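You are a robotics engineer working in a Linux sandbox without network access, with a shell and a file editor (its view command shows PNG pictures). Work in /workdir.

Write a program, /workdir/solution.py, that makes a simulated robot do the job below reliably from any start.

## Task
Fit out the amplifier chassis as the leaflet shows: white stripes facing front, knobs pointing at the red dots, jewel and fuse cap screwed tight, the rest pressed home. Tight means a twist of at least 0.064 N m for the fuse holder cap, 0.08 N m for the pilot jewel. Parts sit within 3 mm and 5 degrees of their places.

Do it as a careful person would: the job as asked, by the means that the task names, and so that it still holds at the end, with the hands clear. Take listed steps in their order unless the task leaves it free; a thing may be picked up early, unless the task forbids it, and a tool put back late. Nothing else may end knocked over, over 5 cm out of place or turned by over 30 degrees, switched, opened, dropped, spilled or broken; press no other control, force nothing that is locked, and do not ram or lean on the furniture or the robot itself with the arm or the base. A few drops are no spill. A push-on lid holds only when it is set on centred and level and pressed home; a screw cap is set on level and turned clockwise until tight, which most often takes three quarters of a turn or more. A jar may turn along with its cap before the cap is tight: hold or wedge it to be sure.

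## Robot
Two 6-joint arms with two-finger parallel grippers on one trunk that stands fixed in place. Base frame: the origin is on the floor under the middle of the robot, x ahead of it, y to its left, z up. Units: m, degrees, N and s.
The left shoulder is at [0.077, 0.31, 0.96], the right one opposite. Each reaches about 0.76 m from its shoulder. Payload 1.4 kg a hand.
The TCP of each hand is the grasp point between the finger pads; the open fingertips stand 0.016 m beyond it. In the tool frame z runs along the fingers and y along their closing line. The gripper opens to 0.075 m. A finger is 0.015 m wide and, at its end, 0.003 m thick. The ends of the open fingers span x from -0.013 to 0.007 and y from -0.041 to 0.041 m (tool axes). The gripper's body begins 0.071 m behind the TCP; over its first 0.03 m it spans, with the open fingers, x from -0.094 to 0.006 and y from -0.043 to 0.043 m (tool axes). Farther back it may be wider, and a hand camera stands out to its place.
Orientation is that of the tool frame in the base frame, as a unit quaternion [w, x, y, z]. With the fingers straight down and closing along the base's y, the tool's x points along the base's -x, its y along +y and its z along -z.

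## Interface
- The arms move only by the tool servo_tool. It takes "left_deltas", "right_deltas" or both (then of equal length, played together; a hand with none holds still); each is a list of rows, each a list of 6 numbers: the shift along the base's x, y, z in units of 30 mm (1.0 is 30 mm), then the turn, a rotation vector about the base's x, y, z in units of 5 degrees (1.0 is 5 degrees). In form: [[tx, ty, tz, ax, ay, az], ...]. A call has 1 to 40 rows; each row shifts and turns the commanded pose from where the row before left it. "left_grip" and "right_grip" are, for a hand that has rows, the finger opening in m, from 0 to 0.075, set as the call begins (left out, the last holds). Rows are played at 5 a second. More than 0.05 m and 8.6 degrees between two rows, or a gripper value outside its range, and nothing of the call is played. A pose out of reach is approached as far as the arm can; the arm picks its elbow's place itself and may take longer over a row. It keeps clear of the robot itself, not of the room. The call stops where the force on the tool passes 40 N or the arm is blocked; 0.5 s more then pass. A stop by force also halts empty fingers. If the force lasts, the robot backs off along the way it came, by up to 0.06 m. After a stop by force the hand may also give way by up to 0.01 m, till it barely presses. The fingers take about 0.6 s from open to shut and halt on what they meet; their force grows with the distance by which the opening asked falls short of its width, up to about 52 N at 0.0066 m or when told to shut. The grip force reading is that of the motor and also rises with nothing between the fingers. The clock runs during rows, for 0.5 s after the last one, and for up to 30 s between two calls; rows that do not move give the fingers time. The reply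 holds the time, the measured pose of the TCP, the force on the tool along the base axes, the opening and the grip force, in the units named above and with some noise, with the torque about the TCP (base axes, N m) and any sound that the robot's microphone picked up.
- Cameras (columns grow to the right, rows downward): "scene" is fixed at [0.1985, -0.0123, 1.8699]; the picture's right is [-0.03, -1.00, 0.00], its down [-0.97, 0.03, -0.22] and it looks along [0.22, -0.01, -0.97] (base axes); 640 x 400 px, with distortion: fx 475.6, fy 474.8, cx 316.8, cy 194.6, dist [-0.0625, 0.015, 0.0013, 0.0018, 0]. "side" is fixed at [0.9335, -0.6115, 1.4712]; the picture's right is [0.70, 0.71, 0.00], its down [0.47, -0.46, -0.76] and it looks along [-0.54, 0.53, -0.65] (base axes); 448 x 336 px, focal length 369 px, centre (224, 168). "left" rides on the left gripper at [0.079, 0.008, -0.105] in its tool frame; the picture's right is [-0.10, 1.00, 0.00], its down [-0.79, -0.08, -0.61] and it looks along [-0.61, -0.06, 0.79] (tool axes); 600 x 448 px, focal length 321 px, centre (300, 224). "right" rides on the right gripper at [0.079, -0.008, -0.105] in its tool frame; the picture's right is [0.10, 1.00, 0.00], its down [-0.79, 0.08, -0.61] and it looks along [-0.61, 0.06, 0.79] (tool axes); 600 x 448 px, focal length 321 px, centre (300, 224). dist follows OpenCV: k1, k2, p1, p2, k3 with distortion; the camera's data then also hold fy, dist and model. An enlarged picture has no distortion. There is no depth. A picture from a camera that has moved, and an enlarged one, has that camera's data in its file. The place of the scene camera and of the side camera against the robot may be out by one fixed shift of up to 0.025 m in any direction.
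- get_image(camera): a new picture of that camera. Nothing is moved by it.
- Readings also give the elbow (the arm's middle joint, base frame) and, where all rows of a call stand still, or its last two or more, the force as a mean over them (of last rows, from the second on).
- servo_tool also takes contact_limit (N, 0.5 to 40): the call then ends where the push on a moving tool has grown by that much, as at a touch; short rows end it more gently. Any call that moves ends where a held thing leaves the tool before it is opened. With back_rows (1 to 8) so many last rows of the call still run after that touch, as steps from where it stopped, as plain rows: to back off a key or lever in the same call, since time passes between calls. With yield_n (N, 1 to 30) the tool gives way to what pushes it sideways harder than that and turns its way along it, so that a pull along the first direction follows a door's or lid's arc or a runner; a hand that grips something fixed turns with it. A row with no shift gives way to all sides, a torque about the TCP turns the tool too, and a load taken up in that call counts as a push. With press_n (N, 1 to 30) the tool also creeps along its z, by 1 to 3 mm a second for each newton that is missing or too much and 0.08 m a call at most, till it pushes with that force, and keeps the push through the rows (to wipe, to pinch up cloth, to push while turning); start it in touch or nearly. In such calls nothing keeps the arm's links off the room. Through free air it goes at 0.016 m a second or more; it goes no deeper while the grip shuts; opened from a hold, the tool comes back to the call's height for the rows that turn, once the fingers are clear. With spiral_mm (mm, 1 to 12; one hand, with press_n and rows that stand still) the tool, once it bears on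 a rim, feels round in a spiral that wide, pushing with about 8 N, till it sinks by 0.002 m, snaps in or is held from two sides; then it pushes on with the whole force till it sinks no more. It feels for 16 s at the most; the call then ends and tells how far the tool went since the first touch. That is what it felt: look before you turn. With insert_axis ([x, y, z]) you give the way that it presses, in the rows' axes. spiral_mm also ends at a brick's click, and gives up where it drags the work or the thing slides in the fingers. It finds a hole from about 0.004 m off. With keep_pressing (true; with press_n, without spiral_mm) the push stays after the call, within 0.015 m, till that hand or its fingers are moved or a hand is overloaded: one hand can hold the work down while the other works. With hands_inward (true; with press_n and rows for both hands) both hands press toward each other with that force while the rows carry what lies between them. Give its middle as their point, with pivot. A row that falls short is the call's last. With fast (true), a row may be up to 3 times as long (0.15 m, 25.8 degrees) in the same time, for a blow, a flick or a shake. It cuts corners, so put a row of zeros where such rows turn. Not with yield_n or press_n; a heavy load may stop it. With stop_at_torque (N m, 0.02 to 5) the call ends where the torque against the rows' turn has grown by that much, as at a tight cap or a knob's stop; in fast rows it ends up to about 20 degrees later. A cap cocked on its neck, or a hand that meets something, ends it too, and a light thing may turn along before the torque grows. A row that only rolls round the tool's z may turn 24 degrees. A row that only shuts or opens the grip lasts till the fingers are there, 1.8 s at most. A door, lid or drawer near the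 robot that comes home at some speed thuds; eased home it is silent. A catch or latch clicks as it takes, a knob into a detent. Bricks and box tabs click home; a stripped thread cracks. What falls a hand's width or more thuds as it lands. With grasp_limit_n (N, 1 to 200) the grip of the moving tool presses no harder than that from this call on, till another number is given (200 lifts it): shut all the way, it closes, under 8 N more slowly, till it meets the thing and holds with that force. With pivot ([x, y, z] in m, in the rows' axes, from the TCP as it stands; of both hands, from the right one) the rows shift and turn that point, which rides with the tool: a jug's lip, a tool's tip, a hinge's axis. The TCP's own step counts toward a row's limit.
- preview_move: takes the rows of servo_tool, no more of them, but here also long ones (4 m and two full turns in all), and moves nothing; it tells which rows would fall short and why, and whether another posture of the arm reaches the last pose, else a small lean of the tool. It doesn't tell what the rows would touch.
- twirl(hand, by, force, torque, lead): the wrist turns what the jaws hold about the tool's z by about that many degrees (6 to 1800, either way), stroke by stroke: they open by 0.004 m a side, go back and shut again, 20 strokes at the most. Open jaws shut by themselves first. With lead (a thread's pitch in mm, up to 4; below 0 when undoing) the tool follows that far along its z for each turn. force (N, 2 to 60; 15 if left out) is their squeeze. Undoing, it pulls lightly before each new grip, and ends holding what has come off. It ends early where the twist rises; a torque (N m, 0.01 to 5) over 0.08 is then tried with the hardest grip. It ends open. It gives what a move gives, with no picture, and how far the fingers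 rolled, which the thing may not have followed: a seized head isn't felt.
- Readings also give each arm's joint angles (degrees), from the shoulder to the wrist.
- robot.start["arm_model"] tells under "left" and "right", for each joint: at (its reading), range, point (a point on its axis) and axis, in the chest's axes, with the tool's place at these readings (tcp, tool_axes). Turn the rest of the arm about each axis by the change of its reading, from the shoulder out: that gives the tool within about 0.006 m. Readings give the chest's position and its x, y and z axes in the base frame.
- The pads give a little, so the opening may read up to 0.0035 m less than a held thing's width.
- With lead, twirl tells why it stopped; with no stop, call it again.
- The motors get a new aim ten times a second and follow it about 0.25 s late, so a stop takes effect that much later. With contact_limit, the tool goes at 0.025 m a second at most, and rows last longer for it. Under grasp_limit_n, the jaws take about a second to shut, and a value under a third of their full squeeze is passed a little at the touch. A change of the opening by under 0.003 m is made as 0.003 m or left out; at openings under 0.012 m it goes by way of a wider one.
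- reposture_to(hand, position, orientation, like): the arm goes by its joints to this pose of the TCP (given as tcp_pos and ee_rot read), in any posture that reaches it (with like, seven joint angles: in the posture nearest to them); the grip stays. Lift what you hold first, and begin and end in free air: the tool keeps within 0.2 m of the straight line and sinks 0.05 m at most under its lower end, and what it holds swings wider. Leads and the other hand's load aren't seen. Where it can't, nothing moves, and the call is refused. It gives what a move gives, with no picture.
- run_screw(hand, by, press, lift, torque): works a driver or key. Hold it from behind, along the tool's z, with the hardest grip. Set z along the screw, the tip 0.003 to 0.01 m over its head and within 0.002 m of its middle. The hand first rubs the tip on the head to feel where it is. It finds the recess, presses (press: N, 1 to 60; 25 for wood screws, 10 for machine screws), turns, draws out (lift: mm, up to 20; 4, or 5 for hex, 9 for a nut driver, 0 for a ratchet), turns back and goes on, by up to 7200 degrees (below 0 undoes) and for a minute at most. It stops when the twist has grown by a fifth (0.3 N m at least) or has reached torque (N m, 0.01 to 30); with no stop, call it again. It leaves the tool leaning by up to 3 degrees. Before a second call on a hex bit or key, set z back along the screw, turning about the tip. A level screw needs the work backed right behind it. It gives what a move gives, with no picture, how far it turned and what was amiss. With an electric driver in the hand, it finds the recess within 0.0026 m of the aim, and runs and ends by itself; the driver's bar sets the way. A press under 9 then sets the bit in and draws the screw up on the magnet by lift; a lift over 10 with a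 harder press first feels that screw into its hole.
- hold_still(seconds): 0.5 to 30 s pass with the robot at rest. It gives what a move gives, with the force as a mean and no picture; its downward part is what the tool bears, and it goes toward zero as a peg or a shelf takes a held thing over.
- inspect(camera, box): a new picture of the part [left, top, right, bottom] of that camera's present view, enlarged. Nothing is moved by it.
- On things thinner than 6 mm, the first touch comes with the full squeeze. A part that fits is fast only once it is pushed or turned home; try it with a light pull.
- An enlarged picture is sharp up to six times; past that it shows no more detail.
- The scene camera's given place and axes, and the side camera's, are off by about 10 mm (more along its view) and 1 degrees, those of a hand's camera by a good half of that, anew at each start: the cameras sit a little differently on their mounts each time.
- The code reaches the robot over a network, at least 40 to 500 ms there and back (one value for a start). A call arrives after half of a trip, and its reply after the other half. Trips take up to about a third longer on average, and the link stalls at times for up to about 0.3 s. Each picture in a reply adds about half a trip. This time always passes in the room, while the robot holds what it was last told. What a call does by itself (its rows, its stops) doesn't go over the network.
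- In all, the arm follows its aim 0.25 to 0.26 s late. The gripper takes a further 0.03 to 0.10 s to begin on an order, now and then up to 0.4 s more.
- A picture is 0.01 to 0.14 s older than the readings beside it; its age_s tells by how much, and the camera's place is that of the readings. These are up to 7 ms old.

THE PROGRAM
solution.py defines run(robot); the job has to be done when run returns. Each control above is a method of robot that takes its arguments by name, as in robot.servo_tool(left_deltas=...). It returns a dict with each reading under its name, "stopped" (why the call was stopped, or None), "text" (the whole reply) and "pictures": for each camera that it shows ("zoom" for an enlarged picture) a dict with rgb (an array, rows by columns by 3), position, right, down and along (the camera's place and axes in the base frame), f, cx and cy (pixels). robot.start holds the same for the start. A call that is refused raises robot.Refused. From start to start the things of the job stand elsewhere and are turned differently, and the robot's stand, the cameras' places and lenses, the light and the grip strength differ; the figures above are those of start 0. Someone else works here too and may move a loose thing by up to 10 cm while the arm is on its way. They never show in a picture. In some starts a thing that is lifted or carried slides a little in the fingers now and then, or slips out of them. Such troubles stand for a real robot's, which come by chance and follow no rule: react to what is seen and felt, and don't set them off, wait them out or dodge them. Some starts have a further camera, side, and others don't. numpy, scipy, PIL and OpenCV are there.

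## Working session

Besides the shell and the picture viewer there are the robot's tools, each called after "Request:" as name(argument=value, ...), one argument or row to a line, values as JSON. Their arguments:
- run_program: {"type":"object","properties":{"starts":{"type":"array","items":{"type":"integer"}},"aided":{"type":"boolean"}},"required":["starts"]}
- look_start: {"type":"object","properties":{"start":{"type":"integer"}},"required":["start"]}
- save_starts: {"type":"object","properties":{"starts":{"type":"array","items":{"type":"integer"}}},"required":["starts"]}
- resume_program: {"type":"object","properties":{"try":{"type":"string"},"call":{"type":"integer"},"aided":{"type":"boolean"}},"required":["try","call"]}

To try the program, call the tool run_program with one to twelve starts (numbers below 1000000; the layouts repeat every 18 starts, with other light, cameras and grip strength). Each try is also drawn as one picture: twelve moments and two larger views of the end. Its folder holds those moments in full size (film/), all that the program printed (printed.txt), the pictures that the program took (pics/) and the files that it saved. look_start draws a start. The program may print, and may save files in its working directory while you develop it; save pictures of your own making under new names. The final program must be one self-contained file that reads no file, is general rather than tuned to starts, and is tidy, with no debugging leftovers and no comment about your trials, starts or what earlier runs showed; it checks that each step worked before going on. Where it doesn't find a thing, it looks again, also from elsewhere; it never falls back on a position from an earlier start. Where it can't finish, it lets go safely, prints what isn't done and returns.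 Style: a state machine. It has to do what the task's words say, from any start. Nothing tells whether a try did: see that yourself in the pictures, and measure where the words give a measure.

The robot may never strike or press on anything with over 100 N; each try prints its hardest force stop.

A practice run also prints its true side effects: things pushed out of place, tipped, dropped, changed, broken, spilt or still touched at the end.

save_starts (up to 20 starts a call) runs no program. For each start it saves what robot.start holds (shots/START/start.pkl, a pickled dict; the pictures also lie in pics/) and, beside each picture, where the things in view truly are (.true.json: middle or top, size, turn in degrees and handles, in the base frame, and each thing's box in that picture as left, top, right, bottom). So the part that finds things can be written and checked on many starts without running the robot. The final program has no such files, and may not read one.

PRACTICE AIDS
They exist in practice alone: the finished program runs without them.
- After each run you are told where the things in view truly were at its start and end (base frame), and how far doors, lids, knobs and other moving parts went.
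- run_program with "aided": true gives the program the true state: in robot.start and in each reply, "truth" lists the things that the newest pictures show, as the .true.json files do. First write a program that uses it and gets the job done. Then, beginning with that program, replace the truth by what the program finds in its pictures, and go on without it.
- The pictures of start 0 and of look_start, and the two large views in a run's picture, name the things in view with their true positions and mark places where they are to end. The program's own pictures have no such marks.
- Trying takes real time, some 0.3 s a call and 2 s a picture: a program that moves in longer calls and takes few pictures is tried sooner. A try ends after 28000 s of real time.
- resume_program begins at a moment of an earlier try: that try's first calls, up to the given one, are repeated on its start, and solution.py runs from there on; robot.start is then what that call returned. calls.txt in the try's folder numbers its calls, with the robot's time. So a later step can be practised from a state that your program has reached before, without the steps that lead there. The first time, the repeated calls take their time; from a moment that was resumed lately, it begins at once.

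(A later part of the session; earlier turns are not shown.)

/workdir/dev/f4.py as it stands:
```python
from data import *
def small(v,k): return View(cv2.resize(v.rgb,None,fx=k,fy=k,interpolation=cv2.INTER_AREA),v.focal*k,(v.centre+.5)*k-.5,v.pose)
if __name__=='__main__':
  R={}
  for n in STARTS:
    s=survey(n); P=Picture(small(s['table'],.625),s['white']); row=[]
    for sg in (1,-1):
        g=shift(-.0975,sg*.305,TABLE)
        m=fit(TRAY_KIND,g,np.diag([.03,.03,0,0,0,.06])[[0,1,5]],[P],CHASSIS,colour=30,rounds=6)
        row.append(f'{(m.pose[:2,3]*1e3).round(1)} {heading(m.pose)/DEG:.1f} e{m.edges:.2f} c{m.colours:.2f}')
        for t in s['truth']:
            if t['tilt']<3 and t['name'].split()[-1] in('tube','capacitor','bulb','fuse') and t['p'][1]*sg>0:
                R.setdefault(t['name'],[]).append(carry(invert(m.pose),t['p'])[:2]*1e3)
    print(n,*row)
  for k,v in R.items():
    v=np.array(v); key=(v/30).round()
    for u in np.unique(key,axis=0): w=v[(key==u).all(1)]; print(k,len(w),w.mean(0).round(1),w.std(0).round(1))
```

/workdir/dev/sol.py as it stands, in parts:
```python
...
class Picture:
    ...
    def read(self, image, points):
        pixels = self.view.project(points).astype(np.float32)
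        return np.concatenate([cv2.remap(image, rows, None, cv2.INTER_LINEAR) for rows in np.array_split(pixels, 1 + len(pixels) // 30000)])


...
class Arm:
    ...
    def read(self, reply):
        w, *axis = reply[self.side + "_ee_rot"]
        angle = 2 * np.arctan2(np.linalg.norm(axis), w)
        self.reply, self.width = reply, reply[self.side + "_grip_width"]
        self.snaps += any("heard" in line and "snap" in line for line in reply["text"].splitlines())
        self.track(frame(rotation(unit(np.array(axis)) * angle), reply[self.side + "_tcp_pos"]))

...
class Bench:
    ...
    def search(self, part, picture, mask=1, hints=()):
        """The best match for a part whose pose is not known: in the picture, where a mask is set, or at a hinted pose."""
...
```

```bash
cd /workdir && cut -c1-200 src/00_head.py && cat src/20_view.py
```

```text
"""Fit out the amplifier chassis in the order of the leaflet.

All poses are 4 x 4 matrices in the frame of the chassis: origin in the middle of its top plate,
x to the back, y to the left, z up. The lettering on the plate ties every camera, and through the
hand cameras both arms, to that frame. Lengths are in metres and angles in radians.
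"""
import base64
import zlib
from contextlib import suppress
from dataclasses import dataclass, field
from itertools import islice

import cv2
import numpy as np
from scipy.optimize import least_squares

MM = 1e-3
DEG = np.pi / 180
UP = np.array([0.0, 0.0, 1.0])
SIDES = {"left": 1, "right": -1}


class Trouble(Exception):
    """A step did not work out; the state machine looks again and goes on from what it sees."""


class Stopped(Trouble):
    """The robot cut a move short."""


def trace(*args):  #DEV
    pass  #DEV


def record(*args, **more):  #DEV
    pass  #DEV


# ---------------------------------------------------------------------------------------------
# Rigid motions
# ---------------------------------------------------------------------------------------------

def unit(v):
    return v / np.maximum(np.linalg.norm(v, axis=-1, keepdims=True), 1e-12)


def wrap(angle):
    return (angle + np.pi) % (2 * np.pi) - np.pi


def length(v):
    return np.linalg.norm(v, axis=-1)


def rotation(vector):
    vector = np.asarray(vector, float)
    angle = length(vector)[..., None, None]
    skew = np.cross(np.eye(3), unit(vector)[..., None, :])
    return np.eye(3) + np.sin(angle) * skew + (1 - np.cos(angle)) * skew @ skew


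def rotation_vector(matrix):
    skew = np.array([matrix[2, 1] - matrix[1, 2], matrix[0, 2] - matrix[2, 0], matrix[1, 0] - matrix[0, 1]]) / 2
    sine = np.linalg.norm(skew)
    return skew * np.arctan2(sine, (np.trace(matrix[:3, :3]) - 1) / 2) / max(sine, 1e-12)


def frame(axes=np.eye(3), origin=(0, 0, 0)):
    """Pose(s) from axes (as columns) and origin."""
    axes, origin = np.asarray(axes, float), np.asarray(origin, float)
    pose = np.zeros(np.broadcast_shapes(axes.shape[:-2], origin.shape[:-1]) + (4, 4))
    pose[..., :3, :3], pose[..., :3, 3], pose[..., 3, 3] = axes, origin, 1
    return pose


def turn(axis, angle):
    """Pose(s) of a turn about the axis with that index."""
    angle = np.asarray(angle, float)
    pose = np.tile(np.eye(4), angle.shape + (1, 1))
    i, j = (axis + 1) % 3, (axis + 2) % 3
    pose[..., i, i] = pose[..., j, j] = np.cos(angle)
    pose[..., j, i], pose[..., i, j] = np.sin(angle), -np.sin(angle)
    return pose


def shift(x=0.0, y=0.0, z=0.0):
    return frame(origin=np.stack(np.broadcast_arrays(x, y, z), -1))


def nudge(six):
    """Pose from a shift and a rotation vector."""
    return frame(rotation(six[3:]), six[:3])


def invert(pose):
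    axes = np.swapaxes(pose[..., :3, :3], -1, -2)
    return frame(axes, -(axes @ pose[..., :3, 3:])[..., 0])


def carry(pose, points):
    """Points given in the frame of the pose(s), in the outer frame."""
    points = np.asarray(points, float)
    moved = points @ np.swapaxes(pose[..., :3, :3], -1, -2)
    return moved + (pose[..., :3, 3] if points.ndim == 1 else pose[..., None, :3, 3])


def gap(start, end):
    """Shift and rotation vector, both in the outer axes, that lead from one pose to another."""
    return np.r_[end[:3, 3] - start[:3, 3], rotation_vector(end[:3, :3] @ start[:3, :3].T)]


def advance(pose, six):
    """The pose after a shift and a turn about its own origin, both in the outer axes."""
    return frame(rotation(six[..., 3:]) @ pose[..., :3, :3], pose[..., :3, 3] + six[..., :3])


def heading(pose):
    return np.arctan2(pose[..., 1, 0], pose[..., 0, 0])


# ---------------------------------------------------------------------------------------------
# Pictures, and where they were taken from
# ---------------------------------------------------------------------------------------------

@dataclass
class View:
    """A pinhole picture. The pose's axes are the picture's right, its down and its line of sight."""
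    rgb: np.ndarray
    focal: float
    centre: np.ndarray
    pose: np.ndarray

    @classmethod
    def of(cls, picture):
        axes = np.array([picture["right"], picture["down"], picture["along"]], float).T
        left, _, right = np.linalg.svd(axes)
        return cls(picture["rgb"], picture["f"], np.array([picture["cx"], picture["cy"]]) - .5,
                   frame(left @ right, picture["position"]))

    def at(self, pose):
        return View(self.rgb, self.focal, self.centre, pose)

    @property
    def size(self):
        return np.array(self.rgb.shape[1::-1])

    @property
    def eye(self):
        return self.pose[:3, 3]

    @property
    def matrix(self):
        """The 3 x 4 projection matrix."""
        lens = np.array([[self.focal, 0, self.centre[0]], [0, self.focal, self.centre[1]], [0, 0, 1]])
        return lens @ invert(self.pose)[:3]

    def depth(self, points):
        return (np.asarray(points) - self.eye) @ self.pose[:3, 2]

    def project(self, points):
        local = (np.asarray(points) - self.eye) @ self.pose[:3, :3]
        return local[..., :2] / np.maximum(local[..., 2:], 1e-3) * self.focal + self.centre

    def shows(self, pixels, border=0):
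        return ((pixels >= border) & (pixels <= self.size - 1 - border)).all(-1)

    def on_level(self, pixels, height):
        """Where the rays through these pixels meet the level plane at that height."""
        flat = (np.asarray(pixels, float) - self.centre) / self.focal
        rays = flat @ self.pose[:3, :2].T + self.pose[:3, 2]
        return self.eye + rays * (height - self.eye[2]) / rays[..., 2:]

    def paint(self, mask, points, value):
        """Sets the mask where it shows the convex hull of the points."""
        hull = cv2.convexHull(np.clip(self.project(points), -2e4, 2e4).round().astype(np.int32))
        cv2.fillConvexPoly(mask, hull, value)

    def homography(self, other):
        """Maps this view's pixels to those of another one that is taken from the same place."""
        return other.matrix[:, :3] @ np.linalg.inv(self.matrix[:, :3])


def top_view(eye, height, low, high, resolution):
    """An empty view from `eye` that maps a level rectangle to scale, x up and y to the left."""
    pose = frame([[0, -1, 0], [-1, 0, 0], [0, 0, -1]], eye)
    size = np.ceil((np.array(high) - low)[::-1] * resolution).astype(int)
    centre = (np.array(high) - eye[:2])[::-1] * resolution
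    return View(np.zeros((size[1], size[0], 3), np.uint8), resolution * (eye[2] - height), centre, pose)


def stitch(target, tiles):
    """Fills a view from others that are taken from the same place; what none shows stays black."""
    for tile in tiles:
        mapping, size = target.homography(tile), tuple(target.size)
        picture = cv2.warpPerspective(tile.rgb, mapping, size, flags=cv2.WARP_INVERSE_MAP | cv2.INTER_CUBIC,
                                      borderMode=cv2.BORDER_REPLICATE)
        shown = cv2.warpPerspective(np.ones(tile.rgb.shape[:2], np.uint8), mapping, size,
                                    flags=cv2.WARP_INVERSE_MAP | cv2.INTER_NEAREST) > 0
        target.rgb[shown] = np.maximum(picture[shown], 1)
    return target


# The lettering and the dial dots on the top plate: one bit a pixel, 4 pixels a millimetre.
LETTERING = """
@@LETTERING@@
"""


class Lettering:
    """Finds where a picture was taken from by the lettering on the chassis."""
    TO_PLATE = np.array([[0, -.25 * MM, 99.875 * MM], [-.25 * MM, 0, 179.875 * MM], [0, 0, 0], [0, 0, 1]])
    DOT = 28

    def __init__(self):
        bits = np.frombuffer(zlib.decompress(base64.b64decode(LETTERING)), np.uint8)
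        ink = np.unpackbits(bits).reshape(800, 1440)
        self.ink = ink.astype(np.float32)
        self.patches = []
        for x, y, w, h, _ in cv2.connectedComponentsWithStats(cv2.dilate(ink, np.ones((3, 13), np.uint8)))[2][1:]:
            if w < 40:
                self.patches.append((x + (w - self.DOT) // 2, y + (h - self.DOT) // 2, self.DOT, self.DOT))
            else:
                count = round(w / 55)
                self.patches += [(x + i * w // count, y - 4, w // count, h + 8) for i in range(count)]
        self.points = np.array([self.TO_PLATE[:3] @ [x + w / 2 - .5, y + h / 2 - .5, 1] for x, y, w, h in self.patches])

    def guesses(self, view, span, rolls, scales):
        """Poses near the view's own at which the lettering as a whole lines up, the best first."""
        shrink = min(1.0, 600 * view.depth((-.03, 0, 0)) / view.focal)
        grey = cv2.resize(view.rgb[..., 1], None, fx=shrink, fy=shrink, interpolation=cv2.INTER_AREA).astype(np.float32)
        paper = cv2.morphologyEx(grey, cv2.MORPH_CLOSE, np.ones((4, 4), np.uint8))
        ground = cv2.erode(paper, np.ones((7, 7), np.uint8))
        marks = np.minimum((paper - grey) / (paper + 30), .25) * (ground > .7 * paper) * (ground > 60)
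        marks = cv2.GaussianBlur(marks, (0, 0), 1.5)
        marks -= cv2.GaussianBlur(marks, (0, 0), 6)
        focal, soft = view.focal * shrink, cv2.GaussianBlur(self.ink, (0, 0), 3)
        rim, found = int(span * focal), []
        canvas = np.array([[shrink, 0, rim + (shrink - 1) / 2], [0, shrink, rim + (shrink - 1) / 2], [0, 0, 1]])
        for roll in rolls:
            for scale in scales:
                pose = shift(*(scale - 1) * view.eye) @ turn(2, roll) @ view.pose
                model = cv2.warpPerspective(soft, canvas @ view.at(pose).matrix @ self.TO_PLATE,
                                            (grey.shape[1] + 2 * rim, grey.shape[0] + 2 * rim))
                model = cv2.GaussianBlur(model, (0, 0), 1.2)
                score = cv2.matchTemplate(model, marks, cv2.TM_CCORR) / np.sqrt((model ** 2).sum() + 1e-6)
                for _ in range(3):
                    _, best, _, (u, v) = cv2.minMaxLoc(score)
                    cv2.circle(score, (u, v), 6, 0, -1)
                    middle = view.at(pose).project((-.03, 0, 0))
                    rays = unit(np.c_[(middle + np.array([[0, 0], [rim - u, rim - v]]) / shrink - view.centre) / view.focal, [1, 1]])
                    found.append((best, pose @ frame(rotation(np.cross(rays[1], rays[0])))))
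        return [pose for _, pose in sorted(found, key=lambda item: -item[0])]

    def match(self, view, grey, radius, least):
        """Points of the plate and their pixels, sought within `radius` quarter millimetres."""
        mapping = view.matrix @ self.TO_PLATE
        points, pixels = [], []
        for point, (x, y, w, h) in zip(self.points, self.patches):
            corners = np.array([[x, y, 1], [x + w, y, 1], [x, y + h, 1], [x + w, y + h, 1]]) @ mapping.T
            if corners[:, 2].min() < .02 or (w == self.DOT and radius > 16):
                continue
            corners = corners[:, :2] / corners[:, 2:]
            if not view.shows(corners).all():
                continue
            steps = np.array([(corners[1] - corners[0]) / w, (corners[2] - corners[0]) / h])
            blur = np.maximum(.8 * np.sqrt(np.diag(np.linalg.inv(steps @ steps.T))), .8)
            if blur.max() > (6 if w == self.DOT else 9):
                continue
            model = cv2.GaussianBlur(self.ink[y - 16:y + h + 16, x - 16:x + w + 16], (0, 0), blur[0], sigmaY=blur[1])
            window = cv2.warpPerspective(grey, mapping @ [[1, 0, x - radius], [0, 1, y - radius], [0, 0, 1.0]],
                                         (w + 2 * radius, h + 2 * radius), flags=cv2.WARP_INVERSE_MAP | cv2.INTER_CUBIC,
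                                         borderMode=cv2.BORDER_REPLICATE)
            score = cv2.matchTemplate(window, -model[16:-16, 16:-16], cv2.TM_CCOEFF_NORMED)
            _, best, _, (u, v) = cv2.minMaxLoc(score)
            if best > least and 0 < u < 2 * radius and 0 < v < 2 * radius:
                off = np.array([u + peak_offset(score[v, u - 1:u + 2]), v + peak_offset(score[v - 1:v + 2, u])]) - radius
                points.append(point)
                pixels.append(view.project(point + self.TO_PLATE[:3, :2] @ off))
        return np.array(points), np.array(pixels)

    def refine(self, view, spread, wide=True):
        """The view's true pose, its covariance in the camera's axes and the number of marks seen.

        `spread` tells how far the view's own pose may be off, as a distance and an angle.
        """
        grey = view.rgb[..., 1].astype(np.float32)
        spread, six = np.repeat(spread, 3), np.zeros(6)
        rounds = [(36, 3, .5), (20, 2, .6), (10, .7, .7), (6, .4, .8)]
        for radius, tolerance, least in rounds[0 if wide else 1:]:
            points, pixels = self.match(view.at(view.pose @ nudge(six)), grey, radius, least)
            if len(points) < 4:
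                return None

            def misfit(six):
                errors = (view.at(view.pose @ nudge(six)).project(points) - pixels).ravel() / tolerance
                return np.r_[np.sign(errors) * np.sqrt(np.log1p(errors ** 2)), six / spread]

            fit = least_squares(misfit, six, x_scale=[.2, .2, .2, 1, 1, 1], max_nfev=25, ftol=1e-4)
            six = fit.x
        agreeing = int((np.abs(fit.fun[:-6]).reshape(-1, 2).max(1) < 1.2).sum())
        if agreeing < max(10, .7 * len(points)):
            return None
        return view.pose @ nudge(six), np.linalg.inv(fit.jac.T @ fit.jac), agreeing

    def locate(self, view, span, rolls, scales, spread):
        """As refine, for a view whose pose may be off by the angle `span`."""
        for pose in self.guesses(view, span, rolls, scales)[:10]:
            found = self.refine(view.at(pose), spread)
            if found and found[2] >= 24:
                return found
        return None

    def drift(self, view):
        """How the chassis has slid on the table since the pose of the view was found; None if it has not."""
        found = self.refine(view, (.01, .01), False) or self.locate(view, .12, np.arange(-30, 31, 3) * DEG, [1], (.03, .03))
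        ends = np.array([(-.03, -.15, 0), (-.03, .15, 0)])
        slid = view.on_level(view.at(found[0]).project(ends), 0) if found else ends
        trace("  drift", found and found[2], ((slid - ends)[:, :2] / MM).round(1).tolist())  #DEV
        if length(slid - ends).max() < MM:
            return None
        x, y, _ = slid[1] - slid[0]
        return shift(*slid.mean(0)) @ turn(2, np.arctan2(-x, y)) @ shift(*-ends.mean(0))


def peak_offset(three):
    """Where the parabola through three scores peaks, from the middle one."""
    return .5 * (three[0] - three[2]) / min(three[0] - 2 * three[1] + three[2], -1e-9)
```

```bash
cd /workdir && cat src/45_sight.py && sed -n 120,250p src/55_bench.py
```

```text
# ---------------------------------------------------------------------------------------------
# Finding parts in pictures
# ---------------------------------------------------------------------------------------------

LEANING = np.sin(14 * DEG)  # a lying part that slopes more than this rests on something at one end


def hidden(points, eye, solids, balls=()):
    """Which of the points the solids or the balls hide from the eye."""
    rays = unit(eye - points)
    probes = points[:, None] + rays[:, None] * 1.5 * MM * 1.18 ** np.arange(30)[:, None]
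    blocked = clearance(np.concatenate([probes, 0 * probes[..., :1]], -1), solids, 0) < -.4 * MM
    if len(balls):
        toward = balls[:, :3] - points[:, None]
        ahead = np.clip((toward * rays[:, None]).sum(-1), 0, length(eye - points)[:, None] - .04)
        blocked |= (length(toward - ahead[..., None] * rays[:, None]) < balls[:, 3] + 1.5 * MM).any(1)
    return blocked


class Picture:
    """A view, prepared for matching: its edges, and the odds of each material against what else is on the bench."""

    def __init__(self, view, white, balls=()):
        self.view, self.balls, self.maps = view, balls, {}
        self.white = white  #DEV
        self.shown = cv2.erode(view.rgb.any(-1).astype(np.uint8), np.ones((5, 5), np.uint8)).astype(np.float32)
        logs = np.log(cv2.GaussianBlur(view.rgb.astype(np.float32), (0, 0), .8) / np.float32(white) + .05)
        self.colours = logs @ np.float32([[1 / 3, 1, 0], [1 / 3, -1, 1], [1 / 3, 0, -1]])
        slopes = cv2.Sobel(self.colours, -1, 1, 0, scale=1 / 8) + 1j * cv2.Sobel(self.colours, -1, 0, 1, scale=1 / 8)
        doubled = (slopes ** 2).sum(-1)
        doubled *= self.shown / (np.abs(doubled) + np.float32(.03 ** 2))
        self.edges = np.dstack([doubled.real, doubled.imag])
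        plate = np.full_like(self.shown, .01)
        view.paint(plate, PLATE.top(), .6)
        self.ground = sum(share * self.density(name) for name, share in GROUND.items()) + plate * self.density("plate") + .05
        self.others = self.ground + .1 * self.density("red plug")

    def density(self, name):
        mean, spread, _ = map(np.float32, MATERIALS[name])
        return (1 + (((self.colours - mean) / spread) ** 2).sum(-1) / 6) ** -4.5 / np.float32(14 * spread.prod())

    def edge_map(self, blur):
        if blur not in self.maps:
            sharp = cv2.GaussianBlur(self.edges, (0, 0), blur)
            self.maps[blur] = (sharp - cv2.GaussianBlur(sharp, (0, 0), 2.5 * blur)) * (1 + .6 * blur)
        return self.maps[blur]

    def odds(self, name):
        if name not in self.maps:
            share = MATERIALS[name][2]
            self.maps[name] = np.clip(np.log(share + (1 - share) * self.density(name) / self.others), -2, 2) * self.shown / 2
        return self.maps[name]

    def read(self, image, points):
        pixels = self.view.project(points).astype(np.float32)
        return np.concatenate([cv2.remap(image, rows, None, cv2.INTER_LINEAR) for rows in np.array_split(pixels, 1 + len(pixels) // 30000)])


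class Look:
    """What a picture should show of a part near some pose: stretches of edge and patches of material."""

    def __init__(self, picture, kind, pose, solids=None, patches=150):
        self.picture, view = picture, picture.view
        eye = carry(invert(pose), view.eye)
        self.scale = view.focal / max(view.depth(kind.middle(pose)), .03)

        areas = np.maximum((kind.faces[:, 3:6] * unit(eye - kind.faces[:, :3])).sum(1), 0)
        chosen = np.searchsorted(np.cumsum(areas), (np.arange(patches) + .5) * areas.sum() / patches)
        faces = kind.faces[chosen]
        rays = unit(eye - kind.edges[:, :3])
        one, other = (kind.edges[:, 6:9] * rays).sum(1) > 0, (kind.edges[:, 9:12] * rays).sum(1) > 0
        edges = kind.edges[(one != other) | (one & (kind.edges[:, 12] > 0))]

        points = np.vstack([faces[:, :3], edges[:, :3]])
        outer = ~hidden(points, eye, kind.opaque)
        placed = carry(pose, points)
        pixels = view.project(placed)
        seen = outer & view.shows(pixels, 2) & (picture.read(picture.shown, placed[None])[0] > .9)
        if solids is not None:
            seen[seen] = ~hidden(placed[seen], view.eye, solids, picture.balls)
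        self.share = seen[:patches].sum() / max(outer[:patches].sum(), 1)
        faces, self.patch = faces[seen[:patches]], areas.sum() / patches
        normals, rays = unit(faces[:, 3:6]), unit(eye - faces[:, :3])
        mirrors_ground = (2 * (normals * rays).sum(1)[:, None] * normals - rays) @ pose[2, :3] < 0
        self.faces = faces[~mirrors_ground | (faces[:, 6] != NAMES.index("silver"))]
        edges = edges[seen[patches:]]
        spans = (view.project(carry(pose, edges[:, :3] + edges[:, 3:6])) - pixels[patches:][seen[patches:]]) @ (1, 1j)
        weights = -spans ** 2 / np.maximum(np.abs(spans), 1e-6) / self.scale
        self.points, self.weights = edges[:, :3], np.c_[weights.real, weights.imag]
        self.span, self.area = np.abs(weights).sum(), len(faces) * self.patch

    def edge_support(self, poses, blur):
        """The length of the part's edges that the picture bears out, at each of these poses."""
        if not len(self.points):
            return np.zeros(len(poses))
        image = self.picture.edge_map(2 ** int(np.clip(np.log2(blur * self.scale) + .5, 0, 3)))
        return np.einsum("nmk,mk->n", self.picture.read(image, carry(poses, self.points)), self.weights)

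    def colour_support(self, poses):
        """The area of the part that has the right colours, less that which has wrong ones."""
        support = np.zeros(len(poses))
        for material in np.unique(self.faces[:, 6]):
            points = carry(poses, self.faces[self.faces[:, 6] == material, :3])
            support += self.picture.read(self.picture.odds(NAMES[int(material)]), points).sum(1)
        return support * self.patch


@dataclass
class Match:
    """A fitted pose, with how well edges and colours agree (up to about 1) and how much was in sight."""
    pose: np.ndarray
    score: float
    edges: float
    colours: float
    share: float


def fit(kind, guess, spread, pictures, solids=(), rest=None, colour=100.0, rounds=4):
    """The pose near the guess that suits the pictures best.

    Each row of `spread` is a shift and a turn about the part's middle by which the guess may be off.
    `rest`, if given, lowers poses onto what lies under them.
    """
    random = np.random.default_rng(0)
    spread, middle = np.asarray(spread, float), shift(z=kind.length / 2)
    mean, root = np.zeros(len(spread)), np.eye(len(spread))

    def poses(draws):
        moved = advance(guess @ middle, draws @ spread) @ invert(middle)
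        return rest(moved) if rest else moved

    for stage in range(rounds):
        looks = [Look(picture, kind, poses(mean[None])[0], solids) for picture in pictures]
        for _ in range(3):
            draws = mean + np.vstack([0 * mean, random.normal(size=(150 if stage else 600, len(mean))) @ root])
            tried = poses(draws)
            blur = .3 * np.sqrt(carry(tried, [(0, 0, 0), (0, 0, kind.length)])[..., :2].var(0).sum() / 4)
            scores = sum(look.edge_support(tried, blur) + colour * look.colour_support(tried) for look in looks)
            scores -= 2 * MM * (draws ** 2).sum(1) + (2.5 * kind.middle(tried)[:, 2] if rest else 0)
            best = draws[np.argsort(-scores)[:20]]
            mean = best[:3].mean(0)
            root = np.linalg.cholesky(.8 * (best - mean).T @ (best - mean) / len(best) + .2 * root.T @ root).T
    return judge(kind, poses(mean[None])[0], pictures, solids, colour)


def judge(kind, pose, pictures, solids=(), colour=100.0, blur=.3 * MM):
    looks = [Look(picture, kind, pose, solids) for picture in pictures]
    edges = sum(look.edge_support(pose[None], blur)[0] for look in looks)
    colours = sum(look.colour_support(pose[None])[0] for look in looks)
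    return Match(pose, edges + colour * colours, edges / max(sum(look.span for look in looks), 1e-6),
                 colours / max(sum(look.area for look in looks), 1e-9), max(look.share for look in looks))


def upright(pose):
    return abs(pose[2, 2]) > .9


def level(points, floors):
    """The height of what lies under each point: the table or one of these boxes."""
    heights = np.full(points.shape[:-1], TABLE)
    for floor in floors:
        over = (np.abs((points - floor.pose[:3, 3]) @ floor.pose[:3, :2]) < floor.half[:2] - 1.5 * MM).all(-1)
        heights[over] = np.maximum(heights[over], floor.pose[2, 3] + floor.half[2])
    return heights


def lowered(kind, poses, floors):
    """The poses, lowered or raised till the part touches what lies under it."""
    if kind is KNOB:
        points = carry(poses, kind.edges[kind.edges[:, 12] > 0, :3])[..., None, :]
    else:
        axis = poses[..., None, None, :3, 2]
        across = unit(np.cross(axis, (1e-6, 0, 1)))
        angles = np.array([-50, -25, 0, 25, 50, 180])[:, None] * DEG
        under = np.cos(angles) * np.cross(axis, across) + np.sin(angles) * across
        points = poses[..., None, None, :3, 3] + axis * kind.profile[:, None, :1] + under * kind.profile[:, None, 1:]
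    return shift(z=(level(points, floors) - points[..., 2]).max((-1, -2))) @ poses


def leanings(kind, pose, floors):
    """Poses near that of a lying part in which it would lean on the edge of a floor: foot down, and foot up."""
    axis = unit(pose[:3, 2] * (1, 1, 0))
    middles = kind.middle(pose) + np.outer(np.linspace(-.24, .24, 9) * kind.length, axis)
    yaws = np.arctan2(axis[1], axis[0]) + np.array([-20, 0, 20, 160, 180, 200]) * DEG
    poses = shift(*middles.T)[:, None, None] @ turn(2, yaws)[:, None] @ turn(1, np.arange(25, 91, 5) * DEG)
    poses = poses.reshape(-1, *poses.shape[2:]) @ shift(z=-kind.length / 2)
    groups = []
    for poses in (lowered(kind, poses, floors), lowered(kind, kind.flipped(poses), floors)):
        lowest = kind.middle(poses)[..., 2].argmin(1)
        poses = poses[lowest > 0, lowest[lowest > 0]]
        groups.append(poses[np.abs(poses[:, 2, 2]) > LEANING])
    return groups


def freedom(kind, pose, distance, angle):
    """The ways in which a resting part may be off a pose, for `fit`."""
    rows = [(distance, 0, 0, 0, 0, 0), (0, distance, 0, 0, 0, 0)]
    if not upright(pose):
        rows.append((0, 0, 0, *unit(np.cross(pose[:3, 2], UP)) * angle * (1.3 if kind is SHIELD or abs(pose[2, 2]) > LEANING else .2)))
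    if not upright(pose) or kind is KNOB:
        rows.append((0, 0, 0, 0, 0, angle))
    if not upright(pose) and kind is KNOB:
        rows.append((0, 0, 0, *pose[:3, 2] * .6 * angle))
    return rows


def rough_scores(kind, poses, picture, bare):
    """Colour support of many poses at once, where the mask `bare` is set, regardless of what hides what."""
    areas = length(kind.faces[:, 3:6])
    faces = kind.faces[np.searchsorted(np.cumsum(areas), (np.arange(144) + .5) * areas.sum() / 144)]
    rays = unit(carry(invert(poses), picture.view.eye))
    scores = np.zeros(len(poses))
    for material in np.unique(faces[:, 6]):
        own = faces[faces[:, 6] == material]
        odds = picture.read(cv2.blur(picture.odds(NAMES[int(material)]) * bare, (3, 3)), carry(poses, own[:, :3]))
        scores += (odds * np.maximum(rays @ unit(own[:, 3:6]).T, 0)).sum(1)
    return scores


def stances(kind, step=15):
    """The ways in which a part can come to rest, at all headings that make a difference."""
    yaws = turn(2, np.arange(0, 360, step) * DEG)
    if kind is KNOB:
        return np.concatenate(yaws @ KNOB_STANCES[:, None])
    return np.concatenate([yaws[:1], yaws @ turn(1, 90 * DEG)])


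def candidates(kind, picture, bare, floors):
    """Resting poses of a part that the picture suggests, the likeliest first."""
    view, (material, height) = picture.view, kind.mark
    scale = view.focal / view.depth(view.on_level(view.size / 2, TABLE))
    marks = cv2.GaussianBlur(np.maximum(picture.odds(material), 0) * bare, (0, 0), .5 * kind.radius * scale)
    step = max(1, round(.3 * kind.radius * scale))
    coarse = marks[::step, ::step]
    order = np.argsort(-coarse.ravel())[:320]
    pixels = step * np.c_[order % coarse.shape[1], order // coarse.shape[1]][coarse.ravel()[order] > .08]
    if not len(pixels):
        return
    poses = []
    for stance in stances(kind):
        rise = max(stance[2, 2] * height * MM, kind.radius)
        ground = level(view.on_level(pixels, TRAY + rise), floors)
        spots = view.on_level(pixels, ground[:, None] + rise)
        poses.append(shift(*spots.T) @ stance @ shift(z=-height * MM))
    poses = np.concatenate(poses)
    poses = poses[np.argsort(-rough_scores(kind, poses, picture, bare))[:4000]]
    middles = kind.middle(poses)
    while len(poses):
        yield poses[0]
        turned = (np.abs(poses[:, :3, 2] @ poses[0, :3, 2]) < .7) & (kind is not KNOB)
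        others = turned | (length(middles - middles[0]) > max(kind.length / 2, 1.5 * kind.radius))
        poses, middles = poses[others], middles[others]


def fit_resting(kind, guess, pictures, solids, floors):
    """Fits a part that stands or lies on something, trying it also the other ways round."""
    def rest(poses):
        return lowered(kind, poses, floors)

    def fitted(pose):
        return fit(kind, pose, freedom(kind, pose, 4 * MM, 10 * DEG), pictures, solids, rest)

    def best_of(match, groups, margin=1):
        starts = [max(poses, key=lambda pose: judge(kind, pose, pictures, solids, blur=MM).score) for poses in groups if len(poses)]
        return max([match, *map(fitted, starts)], key=lambda other: other.score * (margin if other is match else 1))

    match = fitted(guess)
    if kind is KNOB:
        others = rest(shift(*kind.middle(match.pose)) @ stances(kind, 20) @ shift(z=-kind.length / 2))
        return best_of(match, np.split(others, len(KNOB_STANCES)))
    others, (x, y, z) = [kind.flipped(match.pose)], match.pose[:3, 2]
    if upright(guess):
        return best_of(match, [others]) if kind is SHIELD else match
    if abs(z) > .1 and kind is not SHIELD:
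        flat = shift(*kind.middle(match.pose)) @ turn(2, np.arctan2(y, x)) @ turn(1, 90 * DEG) @ shift(z=-kind.length / 2)
        others += [flat, kind.flipped(flat)]
    match = best_of(match, [[pose] for pose in others])
    match = best_of(match, leanings(kind, match.pose, floors), 1.2)
    if kind is SHIELD and wrong_way_round(match.pose, pictures, solids):
        return fitted(kind.flipped(match.pose))
    return match


def wall(pose, eye, radius, heights, angles):
    """A grid of points on the wall of a part, at angles from where that faces the eye; and those angles in its frame."""
    x, y, _ = carry(invert(pose), eye)
    angles = np.arctan2(y, x) + angles
    points = np.broadcast_arrays(radius * np.cos(angles), radius * np.sin(angles), heights[:, None])
    return carry(pose, np.stack(points, -1)), angles


def wrong_way_round(pose, pictures, solids):
    """Whether the bead that runs round a shield near its open end shows at the other end instead."""
    evidence = 0
    for picture in pictures:
        view = picture.view
        points = wall(pose, view.eye, SHIELD.radius, np.linspace(0, SHIELD.length, 125), np.linspace(-50, 50, 21) * DEG)[0]
        grey = np.log(picture.read(cv2.GaussianBlur(view.rgb.mean(-1, np.float32), (0, 0), .7), points) + 10)
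        ripples = np.abs(grey[:-6] + grey[6:] - 2 * grey[3:-3])
        beads = points[[18, -19]]
        seen = view.shows(view.project(beads), 8) & ~hidden(beads.reshape(-1, 3), view.eye, solids, picture.balls).reshape(2, -1)
        seen = seen.all(0) & (abs(unit(view.eye - SHIELD.middle(pose)) @ pose[:3, 2]) < .93)
        if seen.sum() > 8:
            foot, top = (np.median(rows[11:22, seen].max(0)) + .02 for rows in (ripples, ripples[::-1]))
            evidence += np.log(top / foot)
    trace(f"  bead {-evidence:.1f}") if len(pictures) > 1 else 0  #DEV
    return bool(evidence > .6)


def stripe_turn(kind, pose, picture, solids):
    """The turn about its axis that a part has beyond its pose, going by its white stripe; None if that does not show."""
    foot, top, radius = MM * np.array(STRIPES[kind])
    step = .5 * DEG
    points, angles = wall(pose, picture.view.eye, radius, np.linspace(foot, top, 15), np.arange(-160, 161) * step)
    whiteness = np.median(np.log(picture.read(picture.view.rgb, points).min(-1) + 8.0), 0)
    rise, width = whiteness[10:] - whiteness[:-10], round(STRIPE_WIDTH / radius / step)
    response = np.minimum(rise[:-width], -rise[width:])
    response[hidden(points[7], picture.view.eye, solids, picture.balls)[5 + width // 2:][:len(response)]] = 0
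    places = np.arange(len(response))
    weights = np.maximum(response - .5 * response.max(), 0) * (np.abs(places - np.argmax(response)) < 12)
    trace(f"  stripe {response.max():.2f} at {(np.argmax(response) + 5 + width / 2 - 160) / 2:.1f}")  #DEV
    if response.max() < .4:
        return None
    return wrap(angles[0] + (np.average(places, weights=weights) + 5 + width / 2) * step - np.pi)


    @property
    def floors(self):
        return [Solid.box((-137.5, -92.5, 0), (137.5, 92.5, 16), tray) for tray in self.trays] + [PLATE]

    def part_solids(self, but=None):
        return [solid for part in self.parts if part is not but for solid in part.solids]

    def solids(self, but=None):
        """Everything but one part."""
        return CHASSIS + self.floors[:2] + self.clutter + self.part_solids(but)

    def reframe(self, motion):
        """Takes what is not on the chassis over into another frame."""
        self.trays, self.ghosts = [motion @ tray for tray in self.trays], []
        for part in self.loose():
            part.moved(None if part.pose is None else motion @ part.pose)

    def find_trays(self, picture):
        spread = np.diag([.005, .005, 0, 0, 0, .015])[[0, 1, 5]]
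        for index, tray in enumerate(self.trays):
            matches = [fit(TRAY_KIND, tray, reach * spread, [picture], CHASSIS, colour=30, rounds=6) for reach in (1, 3, 10)]
            match = max(matches, key=lambda match: match.score)
            if match.edges > .22:
                self.trays[index] = match.pose

    def bare(self, picture):
        """A mask of where the picture shows the table, the trays or the top plate, if not a part still sought."""
        view = picture.view
        mask = np.zeros(picture.shown.shape, np.float32)
        view.paint(mask, TABLE_TOP.top(), 1)
        for floor in self.floors:
            view.paint(mask, floor.corners(1.5 * MM), 0)
            view.paint(mask, floor.top(), 1)
        labels = [Solid.box((-137, -52, 16), (-118, 52, 16), tray) for tray in self.trays]
        sheets = [LEAFLET.moved(shift(y=y)) for y in (-.035, .035)]
        for solid in FITTINGS + sheets + labels + self.part_solids():
            view.paint(mask, solid.corners(MM), 0)
        for *centre, radius in picture.balls:
            if view.depth(centre) > .05:
                cv2.circle(mask, view.project(centre).astype(int), int((radius + 8 * MM) * view.focal / view.depth(centre)), 0, -1)
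        return mask * picture.shown

    def find_clutter(self, picture):
        """Notes whatever else lies on the table, such as the plugs of the test leads, as low boxes."""
        mask = ((picture.ground < .2) & (self.bare(picture) > 0)).astype(np.uint8)
        for floor in self.floors:
            picture.view.paint(mask, floor.corners(8 * MM), 0)
        mask = cv2.morphologyEx(mask, cv2.MORPH_OPEN, np.ones((9, 9), np.uint8))
        self.clutter = []
        for outline in cv2.findContours(mask, cv2.RETR_EXTERNAL, cv2.CHAIN_APPROX_SIMPLE)[0]:
            points = picture.view.on_level(outline[:, 0], TABLE + 5 * MM)[:, :2]
            middle, size, angle = cv2.minAreaRect(points.astype(np.float32))
            if min(size) < .02:
                self.clutter.append(Solid(shift(*middle, TABLE) @ turn(2, angle * DEG), np.r_[np.array(size) / 2, 9 * MM]))

    def search(self, part, picture, mask=1, hints=()):
        """The best match for a part whose pose is not known: in the picture, where a mask is set, or at a hinted pose."""
        kind, solids, mask = part.kind, self.solids(), self.bare(picture) * mask
        guesses = (guess for guess in candidates(kind, picture, mask, self.floors) if self.possible(part, guess))
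        options = [fit_resting(kind, guess, [picture], solids, self.floors) for guess in (*hints, *islice(guesses, 5))]
        self.options = options  #DEV
        options = list(filter(plausible, options))
        for tray, *place in TRAY_HOLES.get(kind, ()):
            hole = self.trays[tray] @ shift(*MM * np.array(place))
            match = judge(kind, hole, [picture], solids, blur=MM)
            if match.share > .3 and match.colours > (-.4 if kind is FUSE else -.1):
                match = fit(kind, hole, freedom(kind, hole, .5 * MM, 0), [picture], solids, rounds=2)
                if sharp(match) if kind is FUSE else plausible(match):  # a fuse has little colour of its own
                    match.score += .03
                    options = [other for other in options if length(other.pose[:2, 3] - hole[:2, 3]) > .015] + [match]
        return max((match for match in options if self.possible(part, match.pose)), key=lambda match: match.score, default=None)

    def possible(self, part, pose):
        """Whether a part has room to rest at a pose, and what has been seen so far leaves it open that it does."""
        kind, middle = part.kind, part.kind.middle(pose)
        core = carry_balls(pose, kind.balls * (1, 1, 1, .3))
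        if middle[0] < TABLE_TOP.bounds()[0][0] or .88 < abs(pose[2, 2]) < .99 or clearance(core, FITTINGS + self.part_solids()) <= 0:
            return False
        if any(other is kind and upright(ghost) == upright(pose) and length(kind.middle(ghost) - middle) < kind.radius
               for other, ghost in self.ghosts):
            return False
        if not part.handled or length(kind.middle(part.taken_from) - middle) < kind.length / 2:
            return True
        first, middle = self.first, middle[None]
        return not first.read(1 - self.changed, middle[None]).any() or hidden(middle, first.view.eye, self.solids(), first.balls).any()

    def update(self, picture):
        """Forgets the loose parts that the picture does not show where they were, and seeks all that are lost.

        After one part has been mistaken, it also reconsiders those that have not been seen from close up.
        """
        self.first = self.first or picture
        changes = cv2.GaussianBlur(picture.colours - self.first.colours, (0, 0), 1.5) * (1, 2, 2)
        self.changed = cv2.dilate(np.uint8((length(changes) > .17) | (picture.shown == 0)), np.ones((15, 15), np.uint8))
        hints = {part: [part.pose] for part in self.loose() if part.pose is not None}
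        for part in hints:
            match = judge(part.kind, part.pose, [picture], self.solids(part), blur=MM)
            if match.share > .5 and (not plausible(match) or (self.mistaken and not part.pictures)):
                trace(f"  gone {part.kind.name} e{match.edges:.2f} c{match.colours:.2f} s{match.share:.2f}")  #DEV
                part.moved(None)
        self.mistaken = False
        for part in self.lost():
            match = self.search(part, picture, self.changed, hints.get(part, ())) if part in hints or part.handled else None
            match = match or self.search(part, picture)
            part.moved(match and match.pose)
            record("search", part.kind, None, match, [picture])  #DEV

    def doubt(self, part):
        """Takes it that a part is not where it seemed to be."""
        self.ghosts.append((part.kind, part.pose))
        self.mistaken = True
        part.moved(None)

    def refit(self, part, pictures):
        """The match of a loose part near its pose, be it in a hole, on a socket or resting on a floor."""
        kind, pose, solids = part.kind, part.pose, self.solids(part)
        if upright(pose) and abs(lowered(kind, pose, self.floors)[2, 3] - pose[2, 3]) > 3 * MM:
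            return fit(kind, pose, freedom(kind, pose, 1.5 * MM, 0), pictures, solids)
        return fit_resting(kind, pose, pictures, solids, self.floors)

    def places(self):
        """A grid of points where a loose part could lie."""
        points = np.stack(np.meshgrid(np.arange(-.26, .16, .02), np.arange(-.56, .57, .02), 0), -1).reshape(-1, 3)
        points[:, 2] = level(points, self.floors) + .012
        points = points[(points[:, 0] < .125) | (np.abs(points[:, 1]) > .2)]
        return points[clearance(np.c_[points, np.zeros(len(points))][:, None], FITTINGS) > 5 * MM]
```

```bash
cd /workdir && cat > dev/lint.py <<'EOF'
import ast,re,collections
s=open('/workdir/solution.py').read(); t=ast.parse(s)
words=collections.Counter(re.findall(r'[A-Za-z_]\w*',s))
loads={n.id for n in ast.walk(t) if isinstance(n,ast.Name) and isinstance(n.ctx,ast.Load)}|{n.attr for n in ast.walk(t) if isinstance(n,ast.Attribute) and isinstance(n.ctx,ast.Load)}
for n in ast.walk(t):
    if isinstance(n,(ast.FunctionDef,ast.ClassDef)) and n.name not in loads and not n.name.startswith('__'): print('unused def',n.name)
    if isinstance(n,ast.Attribute) and isinstance(n.ctx,ast.Store) and n.attr not in loads: print('unused attr',n.attr)
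    if isinstance(n,(ast.Import,ast.ImportFrom)):
        for a in n.names:
            if (a.asname or a.name) not in loads: print('unused import',a.name)
    if isinstance(n,ast.FunctionDef):
        l={m.id for m in ast.walk(n) if isinstance(m,ast.Name) and isinstance(m.ctx,ast.Load)}
        for m in ast.walk(n):
            if isinstance(m,ast.Name) and isinstance(m.ctx,ast.Store) and m.id not in l and m.id!='_': print('unused local',n.name,m.id)
        for a in n.args.args:
            if a.arg not in l and a.arg!='self': print('unused arg',n.name,a.arg)
for n in t.body:
    if isinstance(n,ast.Assign):
        for m in ast.walk(n):
            if isinstance(m,ast.Name) and isinstance(m.ctx,ast.Store) and m.id not in loads: print('unused global',m.id)
for i,l in enumerate(s.splitlines(),1):
    if len(l)>132: print('long',i,len(l),l.strip()[:60])
    if re.search(r'trace|record|DEV|open\(|truth|pickle',l) : print('dev?',i,l.strip()[:90])
EOF
python3 dev/lint.py; cd dev && cp sol.py /tmp/sol_dev.py && cp ../solution.py sol.py && OMP_NUM_THREADS=1 python3 mock.py 21 28 | cut -c1-100; cp /tmp/sol_dev.py sol.py
```

```text
unused arg place read
unused arg place read
dev? 57 return skew * np.arctan2(sine, (np.trace(matrix[:3, :3]) - 1) / 2) / max(sine, 1e-12)
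long 415 133 rays = unit(np.c_[(middle + np.array([[0, 0], [rim - u, rim 
long 823 140 return np.concatenate([cv2.remap(image, rows, None, cv2.INTE
long 966 135 rows.append((0, 0, 0, *unit(np.cross(pose[:3, 2], UP)) * ang
long 1346 134 hand = np.vstack([finger_balls(self.width if opening is None
long 1604 134 if middle[0] < TABLE_TOP.bounds()[0][0] or .88 < abs(pose[2,
long 1612 135 return not first.read(1 - self.changed, middle[None]).any() 
long 1663 137 SPIRAL = MM * np.pad(np.linspace((2, 1), (5.5, 4.5), 30) * n
long 2030 137 costs = np.array([rate(arm, tools, 0, bench.solids()) for ar
long 2215 143 q, eyes = arm.outlooks(middle, (.18, .36) if count else (.27multiprocessing.pool.RemoteTraceback: 
"""
Traceback (most recent call last):
  File "/workdir/dev/mock.py", line 50, in one
    B.trays=BN[n]['trays']; B.parts=[Part(KINDS[k],p) for k,p in BN[n]['parts']]; B.find_clutter(Picture(small(s['table'],.625),s['white']))
                                          ^^^^^
NameError: name 'KINDS' is not defined
"""

The above exception was the direct cause of the following exception:

Traceback (most recent call last):
  File "/workdir/dev/mock.py", line 87, in <module>
    for o in Pool(2).map(one,[int(a) for a in sys.argv[1:] if a!='-v'] or STARTS,1): print('\n'.join(o))
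             ~~~~~~~~~~~^^^^^^^^^^^^^^^^^^^^^^^^^^^^^^^^^^^^^^^^^^^^^^^^^^^^^^^^^^^
NameError: name 'KINDS' is not defined
```

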